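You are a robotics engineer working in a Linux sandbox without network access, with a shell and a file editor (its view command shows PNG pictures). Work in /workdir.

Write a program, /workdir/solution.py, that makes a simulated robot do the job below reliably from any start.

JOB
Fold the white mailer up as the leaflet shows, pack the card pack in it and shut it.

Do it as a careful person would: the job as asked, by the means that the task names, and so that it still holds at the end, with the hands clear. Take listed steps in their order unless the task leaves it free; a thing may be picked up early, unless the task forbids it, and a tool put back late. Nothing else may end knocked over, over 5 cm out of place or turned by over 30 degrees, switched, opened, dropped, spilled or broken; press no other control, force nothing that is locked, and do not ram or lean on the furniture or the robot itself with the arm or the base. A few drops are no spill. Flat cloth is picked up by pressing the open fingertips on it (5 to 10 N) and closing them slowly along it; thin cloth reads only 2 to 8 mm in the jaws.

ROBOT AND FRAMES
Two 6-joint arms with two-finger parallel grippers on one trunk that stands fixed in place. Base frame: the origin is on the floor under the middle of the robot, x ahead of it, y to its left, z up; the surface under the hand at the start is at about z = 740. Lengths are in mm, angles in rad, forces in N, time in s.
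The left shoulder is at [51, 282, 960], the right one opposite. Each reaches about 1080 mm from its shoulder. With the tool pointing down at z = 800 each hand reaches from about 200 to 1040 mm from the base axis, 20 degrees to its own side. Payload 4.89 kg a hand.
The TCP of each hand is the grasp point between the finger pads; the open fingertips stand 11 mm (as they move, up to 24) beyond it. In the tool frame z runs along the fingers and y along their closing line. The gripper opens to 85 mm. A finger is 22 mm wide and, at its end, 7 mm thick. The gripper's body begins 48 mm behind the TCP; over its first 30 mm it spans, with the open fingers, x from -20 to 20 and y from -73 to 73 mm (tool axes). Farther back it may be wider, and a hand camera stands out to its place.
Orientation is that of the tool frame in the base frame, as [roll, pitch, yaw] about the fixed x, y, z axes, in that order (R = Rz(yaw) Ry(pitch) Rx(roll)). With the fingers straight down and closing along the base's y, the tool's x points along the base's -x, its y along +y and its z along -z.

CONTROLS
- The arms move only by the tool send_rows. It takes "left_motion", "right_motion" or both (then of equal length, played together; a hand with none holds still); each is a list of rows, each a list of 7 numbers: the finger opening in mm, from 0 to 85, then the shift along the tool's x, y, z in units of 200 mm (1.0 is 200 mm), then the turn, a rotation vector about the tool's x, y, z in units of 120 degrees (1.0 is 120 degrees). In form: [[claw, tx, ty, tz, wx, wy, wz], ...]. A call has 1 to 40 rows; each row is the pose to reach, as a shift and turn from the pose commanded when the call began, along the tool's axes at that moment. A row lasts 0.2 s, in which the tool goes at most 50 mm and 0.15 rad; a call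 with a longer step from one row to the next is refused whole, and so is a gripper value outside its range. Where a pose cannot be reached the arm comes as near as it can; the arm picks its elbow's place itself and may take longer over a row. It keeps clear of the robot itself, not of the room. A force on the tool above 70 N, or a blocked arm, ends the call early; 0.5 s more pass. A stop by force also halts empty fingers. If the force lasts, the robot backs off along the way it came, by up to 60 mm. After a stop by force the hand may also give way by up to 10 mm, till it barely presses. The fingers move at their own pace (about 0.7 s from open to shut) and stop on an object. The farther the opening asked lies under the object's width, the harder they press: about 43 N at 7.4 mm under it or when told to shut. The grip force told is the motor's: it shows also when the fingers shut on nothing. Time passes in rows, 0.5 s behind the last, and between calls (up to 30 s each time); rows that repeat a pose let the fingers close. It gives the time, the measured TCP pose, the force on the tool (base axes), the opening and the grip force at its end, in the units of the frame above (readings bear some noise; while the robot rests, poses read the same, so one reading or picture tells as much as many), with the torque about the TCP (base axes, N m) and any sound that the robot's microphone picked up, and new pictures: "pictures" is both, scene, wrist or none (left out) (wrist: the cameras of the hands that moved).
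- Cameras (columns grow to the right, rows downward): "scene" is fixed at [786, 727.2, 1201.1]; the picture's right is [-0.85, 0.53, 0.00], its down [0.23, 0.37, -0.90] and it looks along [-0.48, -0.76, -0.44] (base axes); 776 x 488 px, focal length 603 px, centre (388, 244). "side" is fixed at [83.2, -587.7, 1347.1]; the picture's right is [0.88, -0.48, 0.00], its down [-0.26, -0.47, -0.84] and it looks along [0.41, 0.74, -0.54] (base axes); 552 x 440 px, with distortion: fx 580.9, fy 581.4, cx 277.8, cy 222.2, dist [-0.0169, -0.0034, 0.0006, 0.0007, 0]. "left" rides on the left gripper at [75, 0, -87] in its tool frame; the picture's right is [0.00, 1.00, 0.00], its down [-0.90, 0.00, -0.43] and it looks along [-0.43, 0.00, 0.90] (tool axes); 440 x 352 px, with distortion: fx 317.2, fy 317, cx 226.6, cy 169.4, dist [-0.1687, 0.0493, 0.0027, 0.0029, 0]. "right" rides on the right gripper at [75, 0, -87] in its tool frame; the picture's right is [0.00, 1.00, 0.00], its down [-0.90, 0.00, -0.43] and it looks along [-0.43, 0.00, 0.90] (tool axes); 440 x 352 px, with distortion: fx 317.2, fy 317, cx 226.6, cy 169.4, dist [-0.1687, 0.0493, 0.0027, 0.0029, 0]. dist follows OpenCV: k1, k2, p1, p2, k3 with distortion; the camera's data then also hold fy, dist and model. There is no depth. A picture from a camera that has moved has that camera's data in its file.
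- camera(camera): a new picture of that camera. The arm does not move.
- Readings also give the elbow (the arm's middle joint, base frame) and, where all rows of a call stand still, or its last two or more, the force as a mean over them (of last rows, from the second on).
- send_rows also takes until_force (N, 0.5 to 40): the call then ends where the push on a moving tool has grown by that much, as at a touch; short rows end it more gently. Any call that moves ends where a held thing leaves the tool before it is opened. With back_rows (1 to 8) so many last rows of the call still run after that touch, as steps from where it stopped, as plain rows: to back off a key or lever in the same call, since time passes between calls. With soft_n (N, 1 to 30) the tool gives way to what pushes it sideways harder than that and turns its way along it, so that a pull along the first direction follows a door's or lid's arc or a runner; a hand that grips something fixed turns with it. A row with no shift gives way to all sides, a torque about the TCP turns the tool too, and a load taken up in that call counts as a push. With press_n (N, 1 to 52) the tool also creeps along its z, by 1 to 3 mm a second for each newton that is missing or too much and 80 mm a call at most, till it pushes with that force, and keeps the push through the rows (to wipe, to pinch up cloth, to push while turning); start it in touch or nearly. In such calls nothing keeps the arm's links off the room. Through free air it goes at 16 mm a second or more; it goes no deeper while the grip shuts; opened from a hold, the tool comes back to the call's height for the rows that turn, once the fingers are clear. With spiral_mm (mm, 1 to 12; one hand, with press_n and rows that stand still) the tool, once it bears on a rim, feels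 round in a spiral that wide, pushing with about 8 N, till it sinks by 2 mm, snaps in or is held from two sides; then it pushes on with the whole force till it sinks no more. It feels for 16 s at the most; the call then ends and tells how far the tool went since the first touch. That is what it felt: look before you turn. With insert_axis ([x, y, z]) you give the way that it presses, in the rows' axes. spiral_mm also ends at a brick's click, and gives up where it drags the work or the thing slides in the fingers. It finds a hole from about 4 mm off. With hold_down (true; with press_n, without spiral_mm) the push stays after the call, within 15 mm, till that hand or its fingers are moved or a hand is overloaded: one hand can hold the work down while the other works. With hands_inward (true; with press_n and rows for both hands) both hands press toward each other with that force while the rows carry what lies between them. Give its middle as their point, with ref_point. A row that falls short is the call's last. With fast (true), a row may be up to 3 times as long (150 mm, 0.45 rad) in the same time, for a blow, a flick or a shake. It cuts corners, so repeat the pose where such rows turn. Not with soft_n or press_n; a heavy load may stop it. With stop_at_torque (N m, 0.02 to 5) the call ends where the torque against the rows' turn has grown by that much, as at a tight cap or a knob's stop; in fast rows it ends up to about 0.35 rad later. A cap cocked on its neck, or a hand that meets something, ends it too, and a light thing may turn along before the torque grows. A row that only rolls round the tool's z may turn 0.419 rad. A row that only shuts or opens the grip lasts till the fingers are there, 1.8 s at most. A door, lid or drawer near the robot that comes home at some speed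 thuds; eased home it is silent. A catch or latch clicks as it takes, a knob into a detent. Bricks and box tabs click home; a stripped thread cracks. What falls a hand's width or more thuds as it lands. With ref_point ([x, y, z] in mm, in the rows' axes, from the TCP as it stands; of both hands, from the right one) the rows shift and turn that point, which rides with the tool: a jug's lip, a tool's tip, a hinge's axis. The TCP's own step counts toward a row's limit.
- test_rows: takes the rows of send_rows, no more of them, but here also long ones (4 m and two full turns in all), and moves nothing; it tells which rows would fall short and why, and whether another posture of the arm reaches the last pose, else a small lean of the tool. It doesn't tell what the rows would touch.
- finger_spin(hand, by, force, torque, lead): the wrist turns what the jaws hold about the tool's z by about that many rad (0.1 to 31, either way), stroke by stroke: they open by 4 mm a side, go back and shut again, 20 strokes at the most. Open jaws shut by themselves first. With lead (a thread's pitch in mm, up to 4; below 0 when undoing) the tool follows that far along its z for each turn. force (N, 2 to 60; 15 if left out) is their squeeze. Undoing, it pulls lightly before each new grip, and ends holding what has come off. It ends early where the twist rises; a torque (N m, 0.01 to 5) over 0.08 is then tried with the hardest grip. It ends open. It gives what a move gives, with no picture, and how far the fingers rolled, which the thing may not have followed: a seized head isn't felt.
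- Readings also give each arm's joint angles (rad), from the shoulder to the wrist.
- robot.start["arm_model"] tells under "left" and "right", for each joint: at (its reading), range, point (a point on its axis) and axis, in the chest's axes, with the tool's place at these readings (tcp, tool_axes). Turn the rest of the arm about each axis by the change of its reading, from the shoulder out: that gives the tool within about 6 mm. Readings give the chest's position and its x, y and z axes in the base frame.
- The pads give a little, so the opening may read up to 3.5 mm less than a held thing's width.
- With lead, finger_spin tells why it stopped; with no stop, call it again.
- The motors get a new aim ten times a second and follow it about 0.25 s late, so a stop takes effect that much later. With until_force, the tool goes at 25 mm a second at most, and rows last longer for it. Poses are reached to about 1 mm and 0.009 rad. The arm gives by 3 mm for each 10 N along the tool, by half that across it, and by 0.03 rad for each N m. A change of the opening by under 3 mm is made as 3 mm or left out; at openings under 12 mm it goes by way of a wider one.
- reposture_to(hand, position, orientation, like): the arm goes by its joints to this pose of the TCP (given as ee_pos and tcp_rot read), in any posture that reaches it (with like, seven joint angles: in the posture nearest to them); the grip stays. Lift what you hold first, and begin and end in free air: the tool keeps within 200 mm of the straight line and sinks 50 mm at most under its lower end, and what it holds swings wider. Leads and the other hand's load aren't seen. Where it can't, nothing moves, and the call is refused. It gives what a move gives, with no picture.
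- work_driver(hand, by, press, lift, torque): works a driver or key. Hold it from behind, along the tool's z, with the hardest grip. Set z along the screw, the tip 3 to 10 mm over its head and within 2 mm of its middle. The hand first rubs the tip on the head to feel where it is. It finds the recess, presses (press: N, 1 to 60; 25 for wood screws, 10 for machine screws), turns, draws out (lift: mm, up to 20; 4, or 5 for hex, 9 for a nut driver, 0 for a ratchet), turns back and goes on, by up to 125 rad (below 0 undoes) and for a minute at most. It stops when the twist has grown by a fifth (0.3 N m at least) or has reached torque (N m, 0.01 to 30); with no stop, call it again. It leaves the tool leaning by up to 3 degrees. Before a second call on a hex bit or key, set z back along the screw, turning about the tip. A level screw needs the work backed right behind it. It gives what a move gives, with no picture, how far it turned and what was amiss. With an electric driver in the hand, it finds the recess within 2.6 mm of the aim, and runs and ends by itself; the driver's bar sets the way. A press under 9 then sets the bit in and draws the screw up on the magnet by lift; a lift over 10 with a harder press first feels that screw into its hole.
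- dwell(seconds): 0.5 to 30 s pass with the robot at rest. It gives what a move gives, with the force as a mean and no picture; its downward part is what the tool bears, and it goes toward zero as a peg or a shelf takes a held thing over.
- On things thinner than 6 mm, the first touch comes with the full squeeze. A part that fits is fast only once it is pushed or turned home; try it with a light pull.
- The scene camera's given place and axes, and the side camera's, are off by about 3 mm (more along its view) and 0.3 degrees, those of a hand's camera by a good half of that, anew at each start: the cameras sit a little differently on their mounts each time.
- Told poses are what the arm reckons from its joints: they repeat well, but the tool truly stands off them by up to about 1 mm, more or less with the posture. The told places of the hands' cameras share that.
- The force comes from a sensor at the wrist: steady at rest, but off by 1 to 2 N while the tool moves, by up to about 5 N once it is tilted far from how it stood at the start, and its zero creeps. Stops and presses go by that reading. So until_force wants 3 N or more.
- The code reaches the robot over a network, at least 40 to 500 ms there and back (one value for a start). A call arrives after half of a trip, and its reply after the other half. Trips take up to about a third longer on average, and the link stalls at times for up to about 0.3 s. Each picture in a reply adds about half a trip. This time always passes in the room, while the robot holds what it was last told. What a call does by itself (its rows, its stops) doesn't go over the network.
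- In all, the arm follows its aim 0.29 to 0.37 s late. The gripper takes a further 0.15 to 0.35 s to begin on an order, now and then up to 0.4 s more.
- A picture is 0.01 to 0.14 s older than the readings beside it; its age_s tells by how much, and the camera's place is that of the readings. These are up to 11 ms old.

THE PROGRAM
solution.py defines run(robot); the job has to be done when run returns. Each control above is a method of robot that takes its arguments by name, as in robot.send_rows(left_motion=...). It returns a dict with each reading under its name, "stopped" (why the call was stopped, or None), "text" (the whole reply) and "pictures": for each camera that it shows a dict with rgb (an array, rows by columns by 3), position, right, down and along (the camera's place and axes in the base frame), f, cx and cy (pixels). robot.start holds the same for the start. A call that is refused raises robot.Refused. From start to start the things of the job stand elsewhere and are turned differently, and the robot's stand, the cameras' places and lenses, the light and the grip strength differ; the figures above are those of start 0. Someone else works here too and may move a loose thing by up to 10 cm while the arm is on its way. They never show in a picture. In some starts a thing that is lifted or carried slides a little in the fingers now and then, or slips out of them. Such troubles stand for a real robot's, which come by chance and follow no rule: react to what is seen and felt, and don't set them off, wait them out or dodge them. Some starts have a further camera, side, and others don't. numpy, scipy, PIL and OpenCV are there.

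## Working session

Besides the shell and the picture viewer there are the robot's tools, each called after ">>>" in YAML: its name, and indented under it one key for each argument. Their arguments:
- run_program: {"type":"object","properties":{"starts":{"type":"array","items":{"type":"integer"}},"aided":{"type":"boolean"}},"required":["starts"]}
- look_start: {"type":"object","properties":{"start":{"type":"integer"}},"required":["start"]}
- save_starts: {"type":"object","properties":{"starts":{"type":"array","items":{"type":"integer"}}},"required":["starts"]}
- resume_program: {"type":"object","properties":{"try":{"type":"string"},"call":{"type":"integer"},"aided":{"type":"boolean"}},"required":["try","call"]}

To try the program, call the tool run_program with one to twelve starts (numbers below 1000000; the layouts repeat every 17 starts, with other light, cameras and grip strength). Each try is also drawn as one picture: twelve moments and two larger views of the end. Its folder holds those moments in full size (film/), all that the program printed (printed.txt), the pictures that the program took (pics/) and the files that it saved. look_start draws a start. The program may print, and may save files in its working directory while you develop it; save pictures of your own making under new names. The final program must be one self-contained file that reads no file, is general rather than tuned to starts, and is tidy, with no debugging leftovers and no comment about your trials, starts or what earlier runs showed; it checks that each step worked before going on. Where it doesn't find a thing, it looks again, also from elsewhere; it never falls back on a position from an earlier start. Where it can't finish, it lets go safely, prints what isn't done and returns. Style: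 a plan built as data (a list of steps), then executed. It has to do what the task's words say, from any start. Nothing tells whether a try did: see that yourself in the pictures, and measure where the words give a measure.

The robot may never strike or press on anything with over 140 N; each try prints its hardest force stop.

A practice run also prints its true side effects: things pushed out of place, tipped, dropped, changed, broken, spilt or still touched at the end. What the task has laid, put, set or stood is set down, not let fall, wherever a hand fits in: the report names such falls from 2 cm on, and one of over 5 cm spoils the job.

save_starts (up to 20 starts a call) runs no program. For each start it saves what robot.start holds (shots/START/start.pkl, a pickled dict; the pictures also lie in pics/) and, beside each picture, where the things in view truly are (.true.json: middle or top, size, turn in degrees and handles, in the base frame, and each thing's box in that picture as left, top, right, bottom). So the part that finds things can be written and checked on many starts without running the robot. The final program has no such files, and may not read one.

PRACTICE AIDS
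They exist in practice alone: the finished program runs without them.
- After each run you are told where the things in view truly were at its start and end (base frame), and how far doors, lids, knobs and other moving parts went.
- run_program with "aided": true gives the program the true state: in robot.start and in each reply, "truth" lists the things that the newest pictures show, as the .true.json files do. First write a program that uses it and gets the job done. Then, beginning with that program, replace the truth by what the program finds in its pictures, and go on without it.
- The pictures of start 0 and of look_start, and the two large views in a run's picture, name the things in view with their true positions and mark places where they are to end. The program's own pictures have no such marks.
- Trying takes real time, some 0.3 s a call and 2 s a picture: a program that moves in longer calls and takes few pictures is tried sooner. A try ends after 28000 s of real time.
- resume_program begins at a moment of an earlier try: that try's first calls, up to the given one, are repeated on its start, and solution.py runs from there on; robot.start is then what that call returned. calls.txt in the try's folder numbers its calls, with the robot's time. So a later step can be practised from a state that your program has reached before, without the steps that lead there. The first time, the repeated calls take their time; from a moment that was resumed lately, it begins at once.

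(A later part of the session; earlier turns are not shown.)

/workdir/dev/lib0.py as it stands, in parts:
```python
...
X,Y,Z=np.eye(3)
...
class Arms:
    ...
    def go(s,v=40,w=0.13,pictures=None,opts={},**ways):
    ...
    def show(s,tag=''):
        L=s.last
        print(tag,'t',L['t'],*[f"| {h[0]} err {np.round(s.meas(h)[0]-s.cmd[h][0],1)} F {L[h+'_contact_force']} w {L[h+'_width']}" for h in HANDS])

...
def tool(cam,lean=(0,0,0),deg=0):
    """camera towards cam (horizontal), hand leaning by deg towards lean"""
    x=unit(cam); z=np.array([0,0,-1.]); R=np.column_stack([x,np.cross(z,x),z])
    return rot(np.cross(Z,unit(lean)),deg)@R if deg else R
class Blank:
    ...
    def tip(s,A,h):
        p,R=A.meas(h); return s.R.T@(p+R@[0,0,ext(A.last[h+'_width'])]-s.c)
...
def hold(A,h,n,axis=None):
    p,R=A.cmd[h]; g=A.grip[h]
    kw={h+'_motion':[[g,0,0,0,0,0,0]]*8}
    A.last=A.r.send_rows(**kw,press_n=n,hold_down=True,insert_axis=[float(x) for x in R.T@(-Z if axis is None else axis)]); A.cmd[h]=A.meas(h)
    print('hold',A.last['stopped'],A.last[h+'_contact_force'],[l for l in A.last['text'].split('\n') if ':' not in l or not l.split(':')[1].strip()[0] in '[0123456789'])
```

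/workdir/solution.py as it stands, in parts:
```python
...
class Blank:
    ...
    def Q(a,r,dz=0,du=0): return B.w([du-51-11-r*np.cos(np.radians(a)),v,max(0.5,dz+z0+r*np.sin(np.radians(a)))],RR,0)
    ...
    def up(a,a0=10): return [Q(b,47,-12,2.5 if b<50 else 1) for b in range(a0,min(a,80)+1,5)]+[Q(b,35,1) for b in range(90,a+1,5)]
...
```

```bash
cd /workdir; cat > dev/sim.py <<'EOF'
"""Local stand-in for the robot: floating grippers and a creasing blank (design aid only)."""
import numpy as np, mujoco, cv2, copy, pickle
from scipy.spatial.transform import Rotation as Rot
from scipy.spatial import ConvexHull
def rect(a,b,c,d): return [(a,c),(b,c),(b,d),(a,d)]
PAN=[('base',None,None,None,rect(-51,51,-85.8,85.8),0),
 ('F','base',(-51,0),(-1,0),rect(-98,-51,-83.4,83.4),167),('B','base',(51,0),(1,0),rect(51,98.1,-83.4,83.4),167),
 ('Lid','B',(98.1,0),(1,0),rect(98.1,197.7,-77.5,77.5),155),
 ('T','Lid',(197.7,0),(1,0),[(197.7,-73.5),(217,-73.5),(233,-67),(239.5,-51),(239.5,51),(233,67),(217,73.5),(197.7,73.5)],147)]
for n,s in(('l',1),('r',-1)):
    M=lambda P,f=1:[(f*u,s*v) for u,v in P]
    ear=[(52.8,83.4),(52.8,126.5),(57,130),(81,130),(95,105),(96.5,83.4)]
    PAN+=[(n+'fe','F',(-75,s*83.4),(0,s),M(ear,-1),44),(n+'be','B',(75,s*83.4),(0,s),M(ear),44),
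     (n+'W','Lid',(150,s*77.5),(0,s),M([(100.5,77.5),(103,88),(111,97),(124,107),(142,116.5),(179,116.5),(192,77.5)]),91),
     (n+'O','base',(0,s*85.8),(0,s),M(rect(-51,51,85.8,132.8)),102),(n+'T',n+'O',(0,s*132.8),(0,s),M(rect(-49,49,132.8,137.8)),100),
     (n+'I',n+'T',(0,s*137.8),(0,s),M([(-48.5,137.8),(48.5,137.8),(45.5,183),(-45.5,183)]),97)]
def ext(g): return float(np.interp(g,[0,20,40,55,70,85],[24.2,24.1,22.7,20.3,16.6,11.2]))
def S(a,k=1e-3): return ' '.join('%.6g'%x for x in np.ravel(a)*k)
def boxv(x,y,z): return [(a,b,c) for a in x for b in y for c in z]
class Refused(Exception): pass
class Sim:
    Refused=Refused
    def __init__(s,c=(360,130),yaw=0,pack=(420,-160,20),mu=0.5,mupad=1.0,leaf=605,ang={}):
        assets=[];s.verts={}
        def mesh(name,V,extra=''):
            assets.append(f'<mesh name="{name}" vertex="{S(V)}"/>'); return f'<geom name="{name}" type="mesh" mesh="{name}" {extra}/>'
        def body(name):
            _,par,hp,n,poly,L=[p for p in PAN if p[0]==name][0]
            V=[(u,v,z) for u,v in poly for z in(-.75,.75)]
            x=f'<body name="{name}" pos="{S([c[0],c[1],740.76]) if par is None else "0 0 0"}" euler="0 0 {yaw if par is None else 0}">'
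            if par is None: x+='<freejoint name="box"/>'
            else: x+=f'<joint name="{name}" pos="{S([*hp,0])}" axis="{n[1]} {-n[0]} 0" stiffness="{0.143*L/167}" damping="{0.002*L/167}" armature="4e-6"/>'
            x+=mesh(name,V,f'density="310" friction="{mu}"')
            return x+''.join(body(p[0]) for p in PAN if p[1]==name)+'</body>'
        def hand(h):
            G=f'friction="{mupad}" priority="1" mass="0.01" contype="2" conaffinity="1"'; Hd='friction="0.5" mass="0.01" contype="2" conaffinity="1"'
            x=f'<body name="{h}" gravcomp="1"><inertial pos="0 0 0" mass="1" diaginertia="0.004 0.004 0.004"/>'
            for i,a in enumerate(('1 0 0','0 1 0','0 0 1')): x+=f'<joint name="{h}{i}" type="slide" axis="{a}" stiffness="3300" damping="120"/>'
            x+=f'<joint name="{h}b" type="ball" stiffness="33" damping="0.8"/>'
            cyl=lambda r,z0,z1:[(r*np.cos(a),r*np.sin(a),z) for a in np.arange(12)*np.pi/6 for z in(z0,z1)]
            x+=mesh(h+'_palm',boxv((-19,19),(-38,38),(-98,-48)),Hd)+mesh(h+'_body',cyl(39,-200,-98),Hd)+mesh(h+'_wrist',cyl(50,-300,-200),Hd)
            x+=mesh(h+'_cam',boxv((38,93),(-16,16),(-112,-74)),Hd)+mesh(h+'_aux',boxv((-55,-30),(-20,20),(-122,-85)),Hd)
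            for f,q in(('a',1),('b',-1)):
                x+=f'<body name="{h}{f}" gravcomp="1"><joint name="{h}{f}y" type="slide" axis="0 {q} 0" stiffness="11600" damping="60" armature="0.1"/><joint name="{h}{f}z" type="slide" axis="0 0 1" stiffness="60000" damping="150" armature="0.1"/>'
                x+=mesh(h+f+'_pad',boxv((-11,11),(0,q*6.5),(-37.5,-2.5))+boxv((-8.5,8.5),(0,q*6.5),(0,)),G)+mesh(h+f+'_back',boxv((-9,9),(q*6.5,q*12.5),(-42,-6)),Hd)+'</body>'
                x+=f'<body name="{h}{f}k" gravcomp="1"><joint name="{h}{f}k" type="slide" axis="0 {q} 0" stiffness="50000" damping="150" armature="0.1"/>'
                x+=mesh(h+f+'_kn',boxv((-13,13),(q*10,q*30),(-23,))+boxv((-13,13),(q*10,q*14),(-16,))+boxv((-19,19),(q*10,q*63),(-64,-76)),Hd)+'</body>'
            return x+'</body>'
        w=body('base')+hand('left')+hand('right')
        w+=f'<body name="pack" pos="{S([pack[0],pack[1],752])}" euler="0 0 {pack[2]}"><freejoint/>'+mesh('pack',boxv((-46,46),(-28,28),(-12,12)),'mass="0.09" friction="0.5"')+'</body>'
        w+=mesh('beam',boxv((-60,170),(-540,540),(737,797)),'')+mesh('leaflet',boxv((leaf,leaf+2),(-80,340),(740,))+boxv((leaf+193,leaf+195),(-80,340),(1005,)),'')
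        xml=f'''<mujoco><option timestep="0.001" integrator="implicitfast" cone="elliptic" impratio="10"><flag multiccd="enable"/></option><default><geom solref="0.003 1" solimp="0.99 0.999 0.0005"/></default>
        <asset>{''.join(assets)}</asset><worldbody><geom name="table" type="plane" size="2 2 .1" pos="0 0 .74" friction="{mu}"/>{w}</worldbody>
        <contact><exclude body1="lO" body2="lI"/><exclude body1="rO" body2="rI"/></contact></mujoco>'''
        s.xml=xml; s.load()
        s.H=[p[0] for p in PAN[1:]]; s.rest={n:0. for n in s.H}; s.anch={n:0. for n in s.H}; s.dirn={n:0 for n in s.H}; s.latched=set()
        for n,a in ang.items(): s.rest[n]=a; s.dirn[n]=1; s.d.qpos[s.qa(n)]=np.radians(a)
        for n in 'lr':
            if ang.get(n+'I',0)>=89: s.latched.add(n)
        D=np.diag([-1.,1,-1]); s.cmd={'left':[np.array([553,252,1047.]),D,85.],'right':[np.array([546,-131,1017.]),D,85.]}
        s.aim={h:list(v) for h,v in s.cmd.items()}; s.t=0; s.film=[]; s.hits={}; s.F={h:np.zeros(3) for h in s.cmd}; s.trace=None; s.peak={}; s.fmax=0
        for h in s.cmd: s.drive(h,True)
        s.tick(); s.start=s.reply()
    def load(s): s.m=mujoco.MjModel.from_xml_string(s.xml); s.d=mujoco.MjData(s.m); s.gn=[s.m.geom(i).name for i in range(s.m.ngeom)]; s._qa={s.m.joint(i).name:s.m.jnt_qposadr[i] for i in range(s.m.njnt)}
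    def __getstate__(s): d=dict(s.__dict__); d['m']=None; d['d']=(s.d.qpos.copy(),s.d.qvel.copy(),s.m.qpos_spring.copy()); d['film']=[]; return d
    def __setstate__(s,d): s.__dict__=d; q,v,sp=d['d']; s.load(); s.d.qpos[:]=q; s.d.qvel[:]=v; s.m.qpos_spring[:]=sp; mujoco.mj_forward(s.m,s.d)
    def qa(s,n): return s._qa[n]
    def ang(s,n): return float(np.degrees(s.d.qpos[s.qa(n)]))
    def drive(s,h,jump=False):
        p,R,g=s.aim[h]; a=s.qa(h+'0'); q=s.m.qpos_spring
        q[a:a+3]=p/1000; mujoco.mju_mat2Quat(q[a+3:a+7],np.ravel(R))
        for f in 'ab':
            y=max(g,s.width(h)-7.4) if not jump else g
            q[s.qa(h+f+'y')]=y/2000; q[s.qa(h+f+'z')]=ext(s.width(h) if not jump else g)/1000; q[s.qa(h+f+'k')]=max(g,0)*0.14/1000
        if jump: s.d.qpos[a:a+13]=q[a:a+13]
    def width(s,h): return 1000*(s.d.qpos[s.qa(h+'ay')]+s.d.qpos[s.qa(h+'by')])
    def tick(s):
        for h in s.cmd:
            p,R,g=s.cmd[h]; a=s.aim[h]; k=0.08
            a[0]=a[0]+k*(p-a[0]); u,_,vt=np.linalg.svd(a[1]+k*(R-a[1])); a[1]=u@vt; a[2]+=np.clip(g-a[2],-1.2,1.2); s.drive(h)
        for n in s.H:
            th=s.ang(n); r=s.rest[n]
            for sg in(1,-1):
                a=s.anch[n] if s.dirn[n]==sg else r; new=a+0.6*(th-a-sg*11.7)
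                if sg*(new-r)>(0 if s.dirn[n]==sg else 0.3): s.rest[n]=new; s.anch[n]=a; s.dirn[n]=sg
            s.peak[n]=max(s.peak.get(n,0),th); s.m.qpos_spring[s.qa(n)]=np.radians(s.rest[n])
        for n in 'lr':
            if s.ang(n+'O')>84 and s.ang(n+'O')+s.ang(n+'T')+s.ang(n+'I')>266: s.latched.add(n)
            if n in s.latched:
                for k in 'OTI': j=s.m.joint(n+k); j.stiffness=3; j.damping=0.02; s.m.qpos_spring[s.qa(n+k)]=np.pi/2
        mujoco.mj_step(s.m,s.d,10); s.t+=0.01
        f=np.zeros(6); F={h:np.zeros(3) for h in s.cmd}
        con=s.d.contact; g=con.geom
        for i in np.nonzero((s.m.geom_contype[g]==2).any(1))[0] if len(g) else []:
            a,b=s.gn[g[i,0]],s.gn[g[i,1]]; mujoco.mj_contactForce(s.m,s.d,i,f); w=con.frame[i].reshape(3,3).T@f[:3]
            if s.m.geom_contype[g[i,0]]==2: a,b=b,a; w=-w
            F['left' if b[0]=='l' else 'right']+=w; k=b.replace('left','L').replace('right','R')+'>'+a; s.hits[k]=max(s.hits.get(k,0),f[0])
        for h in F: s.F[h]=0.7*s.F[h]+0.3*F[h]; s.fmax=max(s.fmax,np.linalg.norm(s.F[h]))
        if s.trace and int(round(s.t*100))%s.trace==0: s.snap()
    def pose(s,h): b=s.d.body(h); return b.xpos*1000,b.xmat.reshape(3,3).copy()
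    def reply(s,stopped=None,**k):
        r=dict(t=round(s.t,2),stopped=stopped,text='',pictures={})
        for h in s.cmd:
            p,R=s.pose(h); r[h+'_ee_pos']=list(p); r[h+'_tcp_rot']=list(Rot.from_matrix(R).as_euler('xyz')); r[h+'_contact_force']=list(s.F[h].round(1)); r[h+'_width']=round(max(0,s.width(h)),1); r[h+'_finger_force']=0
        b=s.d.body('base'); R=b.xmat.reshape(3,3); k=s.d.body('pack'); Q=k.xmat.reshape(3,3)
        r['state']=dict(c=b.xpos*1000,yaw=np.degrees(np.arctan2(R[1,0],R[0,0])),tilt=np.degrees(np.arccos(min(1,R[2,2]))),ang={n:s.ang(n) for n in s.H},pack=(k.xpos*1000,np.degrees(np.arctan2(Q[1,0],Q[0,0]))))
        return r
    def send_rows(s,left_motion=None,right_motion=None,pictures=None,until_force=None,press_n=None,hold_down=None,insert_axis=None,**kw):
        M={h:m for h,m in(('left',left_motion),('right',right_motion)) if m}; P0={h:list(s.cmd[h]) for h in M}; F0={h:s.F[h].copy() for h in M}; stopped=None; creep={h:0. for h in M}
        for i in range(len(next(iter(M.values())))):
            A={h:list(s.cmd[h]) for h in M}; T={}; n=20
            for h in M:
                r=np.array(M[h][i]); p,R,_=P0[h]; T[h]=(p+R@r[1:4]*200,R@Rot.from_rotvec(r[4:7]*2*np.pi/3).as_matrix(),r[0] if r[0]>0 else -7.4*(s.width(h)>0.3))
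                if press_n: A[h][0]=A[h][0]-creep[h]*(R@np.array(insert_axis or [0,0,1.]))
                d=np.linalg.norm(T[h][0]-A[h][0]); assert d<=50.1,d
                if until_force: n=max(n,int(d/25*100))
            for j in range(1,n+1):
                for h in M:
                    u=j/n; p=A[h][0]+u*(T[h][0]-A[h][0])
                    if press_n:
                        ax=P0[h][1]@np.array(insert_axis or [0,0,1.]); creep[h]+=0.01*np.clip((press_n+s.F[h]@ax)*0.8,-20,20); p=p+creep[h]*ax
                    s.cmd[h]=[p,A[h][1]+u*(T[h][1]-A[h][1]) if j<n else T[h][1],T[h][2]]
                s.tick()
                for h in M:
                    if until_force and np.linalg.norm(s.F[h]-F0[h])>until_force: stopped='the push grew by as much as was asked, row %d'%(i+1)
                    if np.linalg.norm(s.F[h])>70: stopped='force above 70 N, row %d'%(i+1)
                if stopped: break
            if stopped:
                for h in M: p,R=s.pose(h); s.cmd[h]=[p,R,s.cmd[h][2]]
                break
        for j in range(60): s.tick()
        return s.reply(stopped)
    def dwell(s,seconds):
        for j in range(int(min(seconds,1)*100)): s.tick()
        return s.reply()
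    def camera(s,camera): return s.reply()
    def snap(s,tag=''): s.film.append((f'{s.t:.1f} {tag}',s.d.geom_xpos.copy(),s.d.geom_xmat.copy()))
    def report(s,tag=''):
        st=s.reply()['state']
        print(f"[{tag}] t={s.t:.0f} c={st['c'][:2].round(1)} yaw={st['yaw']:.1f} tilt={st['tilt']:.0f} |",' '.join(f'{n}={a:.0f}' for n,a in st['ang'].items() if abs(a)>=2),'| latched',*s.latched)
        h={k:v for k,v in s.hits.items() if v>0.05}
        if h: print('     hits',' '.join(f'{k}:{v:.1f}' for k,v in h.items()))
        s.hits={}
    def faces(s):
        if not hasattr(s,'_f') or s._f is None:
            s._f={}
            for g in range(s.m.ngeom):
                k=s.m.geom_dataid[g]
                if k<0: continue
                V=s.m.mesh_vert[s.m.mesh_vertadr[k]:][:s.m.mesh_vertnum[k]].astype(float)*1000; H=ConvexHull(V); E=np.unique(H.equations.round(3),axis=0)
                s._f[g]=(V,[(e[:3],np.nonzero(np.abs(V@e[:3]+e[3])<0.25)[0]) for e in E])
        return s._f
    def draw(s,frame,view,centre,scale=1.0,size=(400,300)):
        az,el=np.radians(view); e=np.array([np.cos(el)*np.cos(az),np.cos(el)*np.sin(az),np.sin(el)]); r=np.array([-np.sin(az),np.cos(az),0]); C=np.array([r,-np.cross(e,r),e])
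        W,H=size; img=np.full((H,W,3),(150,130,110),np.uint8); zb=np.full((H,W),-1e9); tag,X,Rm=frame
        for g,(V,FF) in s.faces().items():
            R=Rm[g].reshape(3,3); P=((V@R.T+X[g]*1000)-centre)@C.T*scale+[W/2,H/2,0]; n=s.gn[g]
            col=np.array((90,90,230) if n.startswith('left') else (90,200,90) if n.startswith('right') else (120,120,120) if n in('beam','leaflet') else (200,150,0) if n=='pack' else (255,255,255))
            for nn,ix in FF:
                N=C@R@nn
                if N[2]<1e-3 or len(ix)<3: continue
                hull=cv2.convexHull(np.round(P[ix,:2]).astype(np.int32)); x,y,w,h=cv2.boundingRect(hull); x0,y0,x1,y1=max(x,0),max(y,0),min(x+w,W),min(y+h,H)
                if x0>=x1 or y0>=y1: continue
                m=np.zeros((y1-y0,x1-x0),np.uint8); cv2.fillConvexPoly(m,hull-[x0,y0],1); cv2.polylines(m,[hull-[x0,y0]],True,2)
                yy,xx=np.mgrid[y0:y1,x0:x1]; p=P[ix[0]]; z=np.clip(p[2]-(N[0]*(xx-p[0])+N[1]*(yy-p[1]))/N[2],P[ix,2].min(),P[ix,2].max()); k=(m>0)&(z>zb[y0:y1,x0:x1])
                zb[y0:y1,x0:x1][k]=z[k]; sh=0.6+0.4*abs(N@[.35,-.5,.79]); img[y0:y1,x0:x1][k]=np.where((m[k]==2)[:,None],col*0.35,col*sh)
        cv2.putText(img,tag,(3,12),0,0.4,(0,255,255)); return img
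    def sheet(s,path,views=((-120,25),),centre=(380,130,800),scale=1.0,n=12,cols=4,size=(320,240)):
        fr=s.film if len(s.film)<=n else [s.film[int(i)] for i in np.linspace(0,len(s.film)-1,n)]
        T=[s.draw(f,v,np.array(centre,float),scale,size) for f in fr for v in views]; T+=[T[0]*0]*(-len(T)%cols)
        cv2.imwrite(path,np.vstack([np.hstack(T[i:i+cols]) for i in range(0,len(T),cols)]))
EOF
cat > tmp/t1.py <<'EOF'
import sys,time; sys.path.insert(0,'dev')
from sim import *; from lib0 import *
robot=Sim(); A=Arms(robot); B=Blank((360,130),0); t0=time.time()
RL=tool(-V,V,35); RR=tool(-V); v=-35
A.go(left=[B.w([22,40,150],RL,36),B.w([22,40,12],RL,36)],right=[B.w([-110,-200,200],RR,0),B.w([-112,v,100],RR,0),B.w([-112,v,6],RR,0)]); A.show()
hold(A,'left',35); robot.report('hold'); robot.trace=50
A.go(right=[B.w([-112,v,-3],RR,0)],v=2,opts=dict(until_force=4)); t=B.tip(A,'right'); print(t)
z0=0.2
def P(a,r,dz=0,du=0): return B.w([du-51-6.5-r*np.cos(np.radians(a)),v,dz+z0+r*np.sin(np.radians(a))],RR,0)
A.go(right=[B.w([-112,v,z0],RR,0),P(0,43)],v=2); A.show()
A.go(right=[P(a,43) for a in range(0,41,4)],v=4); robot.report('40')
A.go(right=[P(40,65)],v=8); robot.report('free')
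print(time.time()-t0); robot.sheet('tmp/a.png')
EOF
python3 tmp/t1.py
```

```text
 t 4.81 | l err [0. 0. 0.] F [np.float64(0.0), np.float64(0.0), np.float64(0.0)] w 36.0 | r err [ 0.  -0.   0.2] F [np.float64(0.0), np.float64(0.0), np.float64(0.0)] w 0.0
hold None [np.float64(0.0), np.float64(0.0), np.float64(35.3)] ['']
[hold] t=7 c=[360. 130.] yaw=-0.0 tilt=0 |  | latched
     hits La_pad>base:8.8 Lb_pad>base:8.8
[-1.12000059e+02 -3.49999074e+01 -1.78748084e-03]
 t 10.55 | l err [0.1 0.  0. ] F [np.float64(0.2), np.float64(0.0), np.float64(35.3)] w 36.0 | r err [-2.8 -0.1  0. ] F [np.float64(-9.4), np.float64(-0.4), np.float64(0.2)] w 0
[40] t=13 c=[360.7 129.9] yaw=0.3 tilt=0 | F=39 | latched
     hits La_pad>base:10.7 Lb_pad>base:12.5 Ra_pad>table:1.4 Rb_pad>table:1.5 Rb_pad>F:9.1
[free] t=15 c=[360.7 129.8] yaw=0.3 tilt=0 | F=16 | latched
     hits La_pad>base:10.6 Lb_pad>base:12.1 Rb_pad>F:7.4
4.985191106796265
```

View /workdir/tmp/a.png

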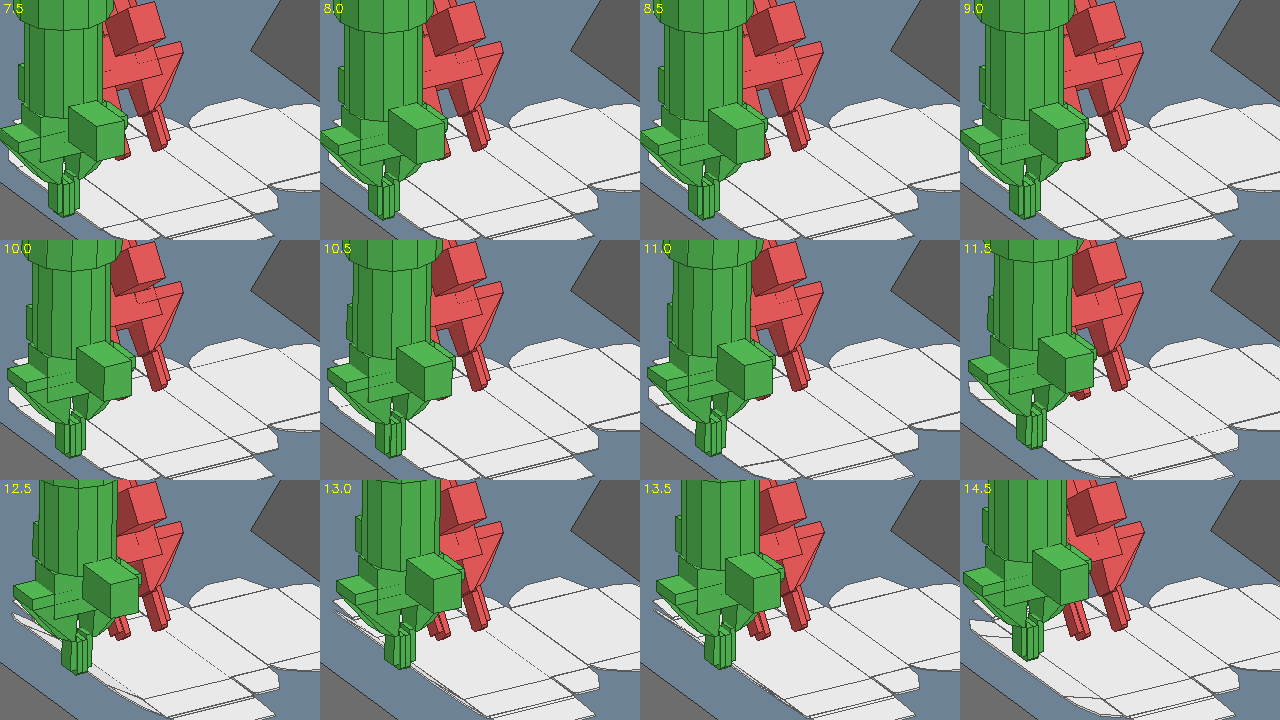

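```bash
cd /workdir
cat > dev/p1_core.py <<'EOF'
"""Folds the white mailer, packs the card pack in it and shuts the lid.

Motions are written in the mailer's own frame: origin under the middle of its base, u towards the
lid, v to the left, z up from the table.  Lengths are in mm, angles in degrees, forces in N.
"""
import re

import cv2
import numpy as np
from scipy.spatial.transform import Rotation

U, V, Z = np.eye(3)
LEFT, RIGHT = 1, -1
HAND = {LEFT: "left", RIGHT: "right"}
TABLE = 740.0
HALF = 0.75


class Trouble(Exception):
    """A step did not go as planned."""


# ---------------------------------------------------------------- geometry

def vec(*parts):
    return np.array(parts, float)


def unit(a):
    return np.asarray(a, float) / np.linalg.norm(a)


def cos(deg):
    return np.cos(np.radians(deg))


def sin(deg):
    return np.sin(np.radians(deg))


def wrap(deg, period=360.0):
    return (deg + period / 2) % period - period / 2


def turn(axis, deg):
    return Rotation.from_rotvec(unit(axis) * np.radians(deg)).as_matrix()


def span(first, last, step):
    """Evenly spaced values from first to last, at most step apart."""
    return np.linspace(first, last, max(2, int(np.ceil(abs(last - first) / step)) + 1))


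def attitude(camera, towards=U, lean=0.0):
    """Tool axes: fingers down, camera on the given side, the wrist then leant towards a direction."""
    x = unit(camera)
    return turn(np.cross(Z, towards), lean) @ np.column_stack([x, np.cross(-Z, x), -Z])


def tip_length(opening):
    """How far the fingertips stand beyond the TCP."""
    return np.interp(opening, [0, 20, 40, 55, 70, 85], [24.2, 24.1, 22.7, 20.3, 16.6, 11.2])


TOE = np.array([(a * x, b * y, z) for x, y, z in ((8.5, 6.5, 0), (11, 6.5, -2.5), (9, 12.5, -6))
                for a in (1, -1) for b in (1, -1)])


def toe_on(point, normal, axes):
    """Where the tip of the shut fingers is when they touch a face with this normal at this point."""
    corners = TOE @ axes.T
    depth = -corners @ normal
    weight = np.exp((depth - depth.max()) / 1.5)
    contact = weight @ corners / weight.sum()
    return point - contact + normal * (depth.max() + contact @ normal)


class Site:
    """A frame that lies on the table."""

    def __init__(self, x, y, yaw):
        self.origin, self.yaw, self.axes = vec(x, y, TABLE), yaw, turn(Z, yaw)

    def point(self, p):
        return self.origin + np.asarray(p, float) @ self.axes.T

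    def local(self, p):
        return (np.asarray(p, float) - self.origin) @ self.axes

    def pose(self, tip, axes, opening=0.0):
        """The TCP pose and opening that put the point midway between the fingertips at tip."""
        axes = self.axes @ axes
        return self.point(tip) - axes[:, 2] * tip_length(opening), axes, opening


# ---------------------------------------------------------------- arms

class Arms:
    """Sends lists of poses to the hands and keeps track of what was commanded and read."""

    def __init__(self, robot):
        self.robot, self.reply = robot, robot.start
        self.aim = {s: (*self.measured(s), float(np.clip(self.width(s), 0, 85))) for s in HAND}
        self.heard = ""

    def measured(self, side):
        name = HAND[side]
        return vec(*self.reply[name + "_ee_pos"]), Rotation.from_euler("xyz", self.reply[name + "_tcp_rot"]).as_matrix()

    def width(self, side):
        return self.reply[HAND[side] + "_width"]

    def force(self, side):
        return vec(*self.reply[HAND[side] + "_contact_force"])

    def tip(self, side):
        place, axes = self.measured(side)
        return place + axes[:, 2] * tip_length(self.width(side))

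    def resync(self, side):
        self.aim[side] = (*self.measured(side), self.aim[side][2])

    def _steps(self, side, poses, step):
        place, axes, _ = self.aim[side]
        out = []
        for goal, goal_axes, opening in poses:
            swing = Rotation.from_matrix(axes.T @ goal_axes).as_rotvec()
            n = max(1, int(np.ceil(max(np.linalg.norm(goal - place) / step, np.linalg.norm(swing) / 0.14))))
            out += [(place + (goal - place) * i / n, axes @ Rotation.from_rotvec(swing * i / n).as_matrix(), opening)
                    for i in range(1, n + 1)]
            place, axes = goal, goal_axes
        return out

    def _rows(self, side, poses):
        place, axes, _ = self.aim[side]
        return [[float(opening), *(axes.T @ (p - place) / 200).tolist(),
                 *(Rotation.from_matrix(axes.T @ r).as_rotvec(degrees=True) / 120).tolist()] for p, r, opening in poses]

    def move(self, ways, step=40.0, **options):
        """Moves hands through poses, step mm a row.  True if a touch asked for by until_force ended it."""
        paths = {s: self._steps(s, poses, step) for s, poses in ways.items()}
        count = max(map(len, paths.values()))
        paths = {s: path + path[-1:] * (count - len(path)) for s, path in paths.items()}
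        for first in range(0, count, 40):
            part = {s: path[first:first + 40] for s, path in paths.items()}
            self.reply = self.robot.send_rows(**{HAND[s] + "_motion": self._rows(s, part[s]) for s in part}, **options)
            self.heard += self.reply["text"]
            self.aim.update({s: part[s][-1] for s in part})
            stopped = self.reply["stopped"]
            short = [s for s in part if HAND[s] + " hand out of reach" in self.reply["text"]]
            for s in part if stopped else short:
                self.resync(s)
            if stopped and "held thing left" in stopped:
                done = first + int(re.search(r"row (\d+)", stopped).group(1)) - 1
                return self.move({s: path[done:] for s, path in paths.items()}, step, **options)
            if stopped and "as much as was asked" in stopped:
                return True
            if stopped:
                raise Trouble("a move was stopped: " + stopped)
            if any(np.linalg.norm(self.aim[s][0] - part[s][-1][0]) > 4 for s in short):
                raise Trouble("a pose is out of reach")
        return False

    def grip(self, side, opening):
        self.move({side: [(*self.aim[side][:2], opening)]})
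        return self.width(side)

    def press(self, side, newtons):
        """Presses straight down and keeps the push up until this hand moves again."""
        _, axes, opening = self.aim[side]
        self.reply = self.robot.send_rows(**{HAND[side] + "_motion": [[float(opening)] + [0.0] * 6] * 8}, press_n=newtons,
                                          hold_down=True, insert_axis=(axes.T @ -Z).tolist())
        self.resync(side)
        if self.force(side)[2] < 0.6 * newtons:
            raise Trouble("the hand found nothing to hold down")

    def wait(self, seconds):
        self.reply = self.robot.dwell(seconds=seconds)
EOF
cat > dev/p3_steps.py <<'EOF'


# ---------------------------------------------------------------- basic moves

UPRIGHT = attitude(-U)


def go(job, side, *poses, step=40.0, **options):
    """Moves one hand through poses (tip, axes[, opening]) given in the mailer's frame."""
    return job.arms.move({side: [job.site.pose(*pose) for pose in poses]}, step, **options)


def now(job, side):
    """The commanded tip, axes and opening of a hand in the mailer's frame."""
    place, axes, opening = job.arms.aim[side]
    return job.site.local(place + axes[:, 2] * tip_length(opening)), job.site.axes.T @ axes, opening


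def shift(job, side, by, step=40.0):
    tip, axes, opening = now(job, side)
    go(job, side, (tip + by, axes, opening), step=step)


def park(job, *sides):
    """Takes hands up and out to their own sides of the mailer."""
    ways = {}
    for side in sides:
        tip, axes, opening = now(job, side)
        way = [(vec(tip[0], tip[1], max(tip[2], 110)), axes, opening), (vec(-30, side * 230, 170), UPRIGHT, opening)]
        ways[side] = [job.site.pose(*pose) for pose in way]
    job.arms.move(ways)


def hold(job, side, at, axes, opening, newtons=35):
    """Pins the board to the table with two spread fingertips."""
    at = vec(*at, 0)
    go(job, side, (at + 110 * Z, axes, opening), (at + 12 * Z, axes, opening))
    job.arms.press(side, newtons)


def flap_point(hinge, out, angle, reach):
    """A point on the outer face of a flap that is folded up by angle, and that face's normal."""
    normal = out * sin(angle) - Z * cos(angle)
    return hinge + HALF * Z + reach * (out * cos(angle) + Z * sin(angle)) + HALF * normal, normal


def lift_edge(job, side, hinge, out, length, axes, angle):
    """Raises a flap off the table: the side of the fingertip presses on its edge and carries it up."""
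    start = hinge + out * (length + 15)
    go(job, side, (start + 110 * Z, axes), (start + 6 * Z, axes))
    if not go(job, side, (start - 5 * Z, axes), step=2, until_force=4):
        raise Trouble("no table under the finger")
    floor = job.site.local(job.arms.tip(side))[2] + 0.2
    radius = length - 5

    def at(a, r):
        return hinge + out * (6.5 + r * cos(a)) + Z * (floor + r * sin(a)), axes
    go(job, side, at(0, length + 8), at(0, radius), step=2)
    go(job, side, *[at(a, radius) for a in span(0, angle, 4)], step=4)
    go(job, side, at(angle, length + 20), step=8)


def swing(job, side, hinge, out, axes, first, last, seconds=0.0):
    """Folds a raised 47 mm wall from angle first to angle last with the toe of an upright finger."""
    def at(a, back=0.0):
        if a < 85:
            tip = hinge + out * (11 - 2.0 + 47 * cos(a)) + Z * max(1.0, 47 * sin(a) - 12)
        else:
            tip = toe_on(*flap_point(hinge, out, a, 35), axes)
        return tip + out * back, axes
    clear = hinge + out * (47 + 11 + 8)
    go(job, side, (clear + 70 * Z, axes), (clear + Z * at(first)[0][2], axes))
    go(job, side, *[at(a) for a in span(first, last, 5)], step=8)
    if seconds:
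        job.arms.wait(seconds)
    go(job, side, *[at(a, 5) for a in span(last, 35, 8)], at(35, 18), step=20)


# ---------------------------------------------------------------- folding steps

def start_side(job, side):
    """Gives an inner wall its first bend, so that a finger can get under it later."""
    hold(job, -side, (0, side * 108), attitude(side * V, -side * V, 30), 50)
    lift_edge(job, side, vec(-24, side * 135.3, 0), side * V, 47.7, UPRIGHT, 52)
    park(job, LEFT, RIGHT)


def start_front(job):
    hold(job, LEFT, (15, 30), attitude(-V, V, 35), 50)
    hinge = vec(-51, -30, 0)
    lift_edge(job, RIGHT, hinge, -U, 47, attitude(-V), 40)
    swing(job, RIGHT, hinge, -U, UPRIGHT, 10, 112)
    park(job, LEFT, RIGHT)


def start_back(job):
    """Holds the back wall down and swings the base up over it by the front wall."""
    hold(job, LEFT, (84, 35), attitude(V, U + 0.5 * V, 42), 0)
    axes = attitude(-V, -V, 20)

    def at(a, opening=0.0):
        wall = min(75 + 0.5 * a, 120)
        point = vec(51 - 102 * cos(a), -35, HALF + 102 * sin(a)) + 22 * vec(-cos(wall), 0, sin(wall))
        return point, turn(V, wall - 90) @ axes, opening
    tip, grip_axes, _ = at(0)
    go(job, RIGHT, (tip - 90 * grip_axes[:, 2], grip_axes, 45), (tip, grip_axes, 45))
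    job.arms.grip(RIGHT, 0)
    go(job, RIGHT, *[at(a) for a in span(0, 105, 5)], step=12)
    job.arms.wait(2)
    go(job, RIGHT, *[at(a) for a in span(105, 55, 5)], step=12)
    shift(job, LEFT, vec(25, 10, 40))
    tip, hold_axes, _ = now(job, LEFT)
    go(job, LEFT, (vec(110, 220, 110), hold_axes))
    go(job, RIGHT, *[at(a) for a in span(55, 0, 5)], step=12)
    job.arms.grip(RIGHT, 45)
    shift(job, RIGHT, -60 * grip_axes[:, 2])
    park(job, LEFT, RIGHT)


def crease_back(job, angle=142):
    hold(job, LEFT, (-20, 116), attitude(-V, V, 42), 44)
    towards = vec(cos(50), -sin(50), 0)
    axes = attitude(-towards, towards, 57)

    def at(a, back=0.0):
        point, normal = flap_point(vec(51, -52, 0), U, a, 37)
        return toe_on(point + back * normal, normal, axes), axes
    first = at(48, 4)[0]
    go(job, RIGHT, (first + vec(30, -150, 110), axes), (first + vec(0, -130, 0), axes), (first, axes))
    go(job, RIGHT, *[at(a) for a in span(48, angle, 5)], step=8)
    job.arms.wait(8)
    go(job, RIGHT, *[at(a, 2) for a in span(angle, 60, 8)], step=14)
    shift(job, RIGHT, vec(10, -140, 0))
    park(job, LEFT, RIGHT)


def crease_front(job, angle=146):
    hold(job, LEFT, (14, 122), attitude(-V, V, 45), 30)
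    swing(job, RIGHT, vec(-51, -25, 0), -U, UPRIGHT, 35, angle, 8)
    park(job, LEFT, RIGHT)
EOF
cat > dev/loc.py <<'EOF'
import sys,time,pickle; sys.path.insert(0,'/workdir/dev')
import sim
for f in('p1_core','p3_steps'): exec(compile(open(f'/workdir/dev/{f}.py').read(),f,'exec'))
class Job:
    def __init__(s,robot,err=(0,0,0)): s.robot=robot; s.arms=Arms(robot); s.err=err; s.look()
    def look(s):
        st=s.robot.reply()['state']; s.site=Site(st['c'][0]+s.err[0],st['c'][1]+s.err[1],st['yaw']+s.err[2]); s.angle=st['ang']
def do(job,f,*a,save=None,trace=40):
    job.look(); job.robot.film=[]; job.robot.trace=trace; job.robot.peak={}
    try: f(job,*a)
    except Trouble as e: print('TROUBLE',e)
    print('  peak',' '.join(f'{n}={p:.0f}' for n,p in job.robot.peak.items() if p>job.robot.ang(n)+8)); job.robot.report(f.__name__)
    if save: r=job.robot; r._f=None; pickle.dump(job,open(f'/workdir/tmp/{save}.pkl','wb'))
def load(n): return pickle.load(open(f'/workdir/tmp/{n}.pkl','rb'))
EOF
cat > tmp/t1.py <<'EOF'
exec(open('dev/loc.py').read())
job=Job(sim.Sim()); park(job,LEFT,RIGHT)
do(job,start_side,LEFT); do(job,start_side,RIGHT); do(job,start_front,save='front')
do(job,start_back,save='back'); job.robot.sheet('tmp/a.png',views=((-100,15),),centre=(400,130,830),scale=0.7)
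do(job,crease_back,save='cb'); job.robot.sheet('tmp/b.png',views=((-100,25),),centre=(400,130,830),scale=0.7)
do(job,crease_front,save='cf')
EOF
time python3 tmp/t1.py
```

```text
  peak lT=13 lI=52
[start_side] t=22 c=[360.3 129.5] yaw=0.2 tilt=0 | lI=24 | latched
     hits Ra_pad>lO:9.3 Rb_pad>lO:9.2 La_pad>table:1.2 Lb_pad>table:1.5 Lb_pad>lI:11.6
  peak rT=13 rI=52
[start_side] t=40 c=[360.6 129.9] yaw=0.0 tilt=0 | lI=24 rI=24 | latched
     hits La_pad>rO:9.0 Lb_pad>rO:9.2 Ra_pad>table:4.6 Rb_pad>table:4.3 Ra_pad>rI:11.7
  peak F=109
[start_front] t=73 c=[361.5 129.9] yaw=0.4 tilt=0 | F=58 lI=24 rI=24 | latched
     hits La_pad>base:10.6 Lb_pad>base:12.5 Ra_pad>table:1.9 Rb_pad>table:1.9 Rb_pad>F:11.2 Ra_pad>F:3.9
  peak F=82 B=101 rO=9
[start_back] t=103 c=[369.1 138.5] yaw=1.4 tilt=0 | F=59 B=49 Lid=-2 lI=24 rI=24 | latched
     hits La_pad>B:54.8 Ra_pad>F:64.0 Rb_pad>F:57.7 La_back>B:6.8
  peak B=115 Lid=0 rW=25
[crease_back] t=127 c=[355.9 136.6] yaw=-3.9 tilt=0 | F=59 B=58 Lid=-38 lI=24 rW=8 rI=24 | latched
     hits La_back>lfe:5.0 La_pad>lO:21.8 Lb_pad>lO:18.7 R_palm>rW:2.0 R_cam>rW:3.3 Rb_kn>rW:4.2 Rb_back>B:7.1 Rb_pad>B:13.0 R_cam>Lid:9.1 Rb_kn>Lid:0.8
  peak F=141 Lid=0
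[crease_front] t=149 c=[357.6 136.4] yaw=-3.2 tilt=0 | F=95 B=58 Lid=-38 lI=24 rW=8 rI=24 | latched
     hits La_pad>lO:21.7 Lb_pad>lO:15.7 Rb_pad>F:2.3 Ra_pad>F:4.3
real	0m39.902s
user	0m39.853s
sys	0m0.094s
```

View /workdir/tmp/a.png

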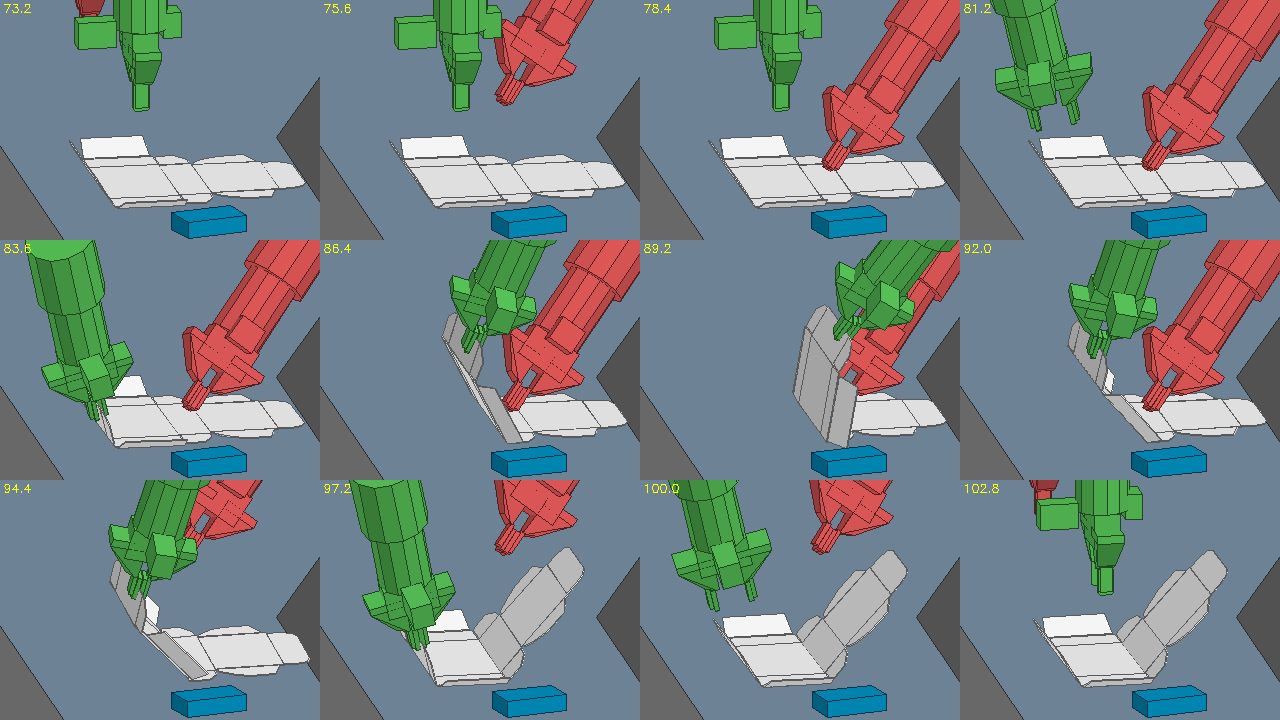

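```bash
cd /workdir; python3 - <<'EOF'
import re
s=open('dev/sim.py').read()
s=s.replace("        if s.trace and int","""        if int(round(s.t*100))%20==0:
            X=s.d.geom_xpos; L=[i for i,n in enumerate(s.gn) if n.startswith('left')]; Rr=[i for i,n in enumerate(s.gn) if n.startswith('right')]; O=[s.gn.index('beam'),s.gn.index('leaflet')]
            for tag,A,B in(('hh',L,Rr),('room',L+Rr,O)):
                for i in A:
                    for j in B:
                        if np.linalg.norm(X[i]-X[j])<s.m.geom_rbound[i]+s.m.geom_rbound[j]+0.04:
                            d=1000*mujoco.mj_geomDistance(s.m,s.d,i,j,0.04,None)
                            if d<s.near.get(tag,(39,))[0]: s.near[tag]=(round(d),s.gn[i],s.gn[j],round(s.t,1))
        if s.trace and int""")
s=s.replace("s.fmax=0\n","s.fmax=0; s.near={}\n").replace("        s.hits={}\n    def faces","        if s.near: print('     near',s.near)\n        s.hits={}; s.near={}\n    def faces")
open('dev/sim.py','w').write(s)
s=open('dev/p3_steps.py').read()
a=s.index('def start_back'); b=s.index('def crease_front')
s=s[:a]+'''def crease_back(job, angle=143):
    """Holds the lid down, swings the base over the back wall by the front wall and brings it back."""
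    towards = vec(cos(55), sin(55), 0)
    hold(job, LEFT, (184, 52), attitude(-towards, towards, 40), 0, 25)
    axes = attitude(-V, -V, 15)

    def at(a, opening=0.0):
        wall = 78 + 0.34 * a
        radius = 102 + min(a / 30, 1.5)
        point = vec(51 - radius * cos(a), -25, HALF + radius * sin(a)) + 22 * vec(-cos(wall), 0, sin(wall))
        return point, turn(V, wall - 90) @ axes, opening
    tip, grip_axes, _ = at(0)
    go(job, RIGHT, (tip - 90 * grip_axes[:, 2], grip_axes, 50), (tip, grip_axes, 50))
    job.arms.grip(RIGHT, 0)
    go(job, RIGHT, *[at(a) for a in span(0, angle, 5)], step=12)
    job.arms.wait(8)
    go(job, RIGHT, *[at(a) for a in span(angle, 82, 5)], step=12)
    shift(job, LEFT, vec(0, 10, 25))
    go(job, LEFT, (vec(130, 250, 120), now(job, LEFT)[1]))
    go(job, RIGHT, *[at(a) for a in span(82, 0, 5)], step=12)
    job.arms.grip(RIGHT, 50)
    shift(job, RIGHT, -60 * grip_axes[:, 2])
    park(job, LEFT, RIGHT)


'''+s[b:]
open('dev/p3_steps.py','w').write(s)
EOF
cat > tmp/t1.py <<'EOF'
exec(open('dev/loc.py').read())
job=load('front'); job.robot.near={}
do(job,crease_back,save='cb'); job.robot.sheet('tmp/a.png',views=((-100,15),),centre=(420,130,830),scale=0.7)
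do(job,crease_front,save='cf')
EOF
time python3 tmp/t1.py
```

```text
  peak F=81 B=145 Lid=17
[crease_back] t=105 c=[377.7 135. ] yaw=0.9 tilt=0 | F=49 B=79 Lid=2 lI=24 rI=24 | latched
     hits La_pad>Lid:35.9 Lb_pad>Lid:28.8 Ra_pad>F:61.1 Rb_pad>F:62.1 La_kn>lfe:0.3
     near {'room': (0, 'left_palm', 'leaflet', 75.4)}
  peak F=140
[crease_front] t=128 c=[379.5 134.8] yaw=1.6 tilt=0 | F=85 B=79 Lid=2 lI=24 rI=24 | latched
     hits La_pad>lO:10.8 Lb_pad>lO:9.0 Rb_pad>F:2.0 Ra_pad>F:5.2
real	0m14.006s
user	0m14.067s
sys	0m0.060s
```

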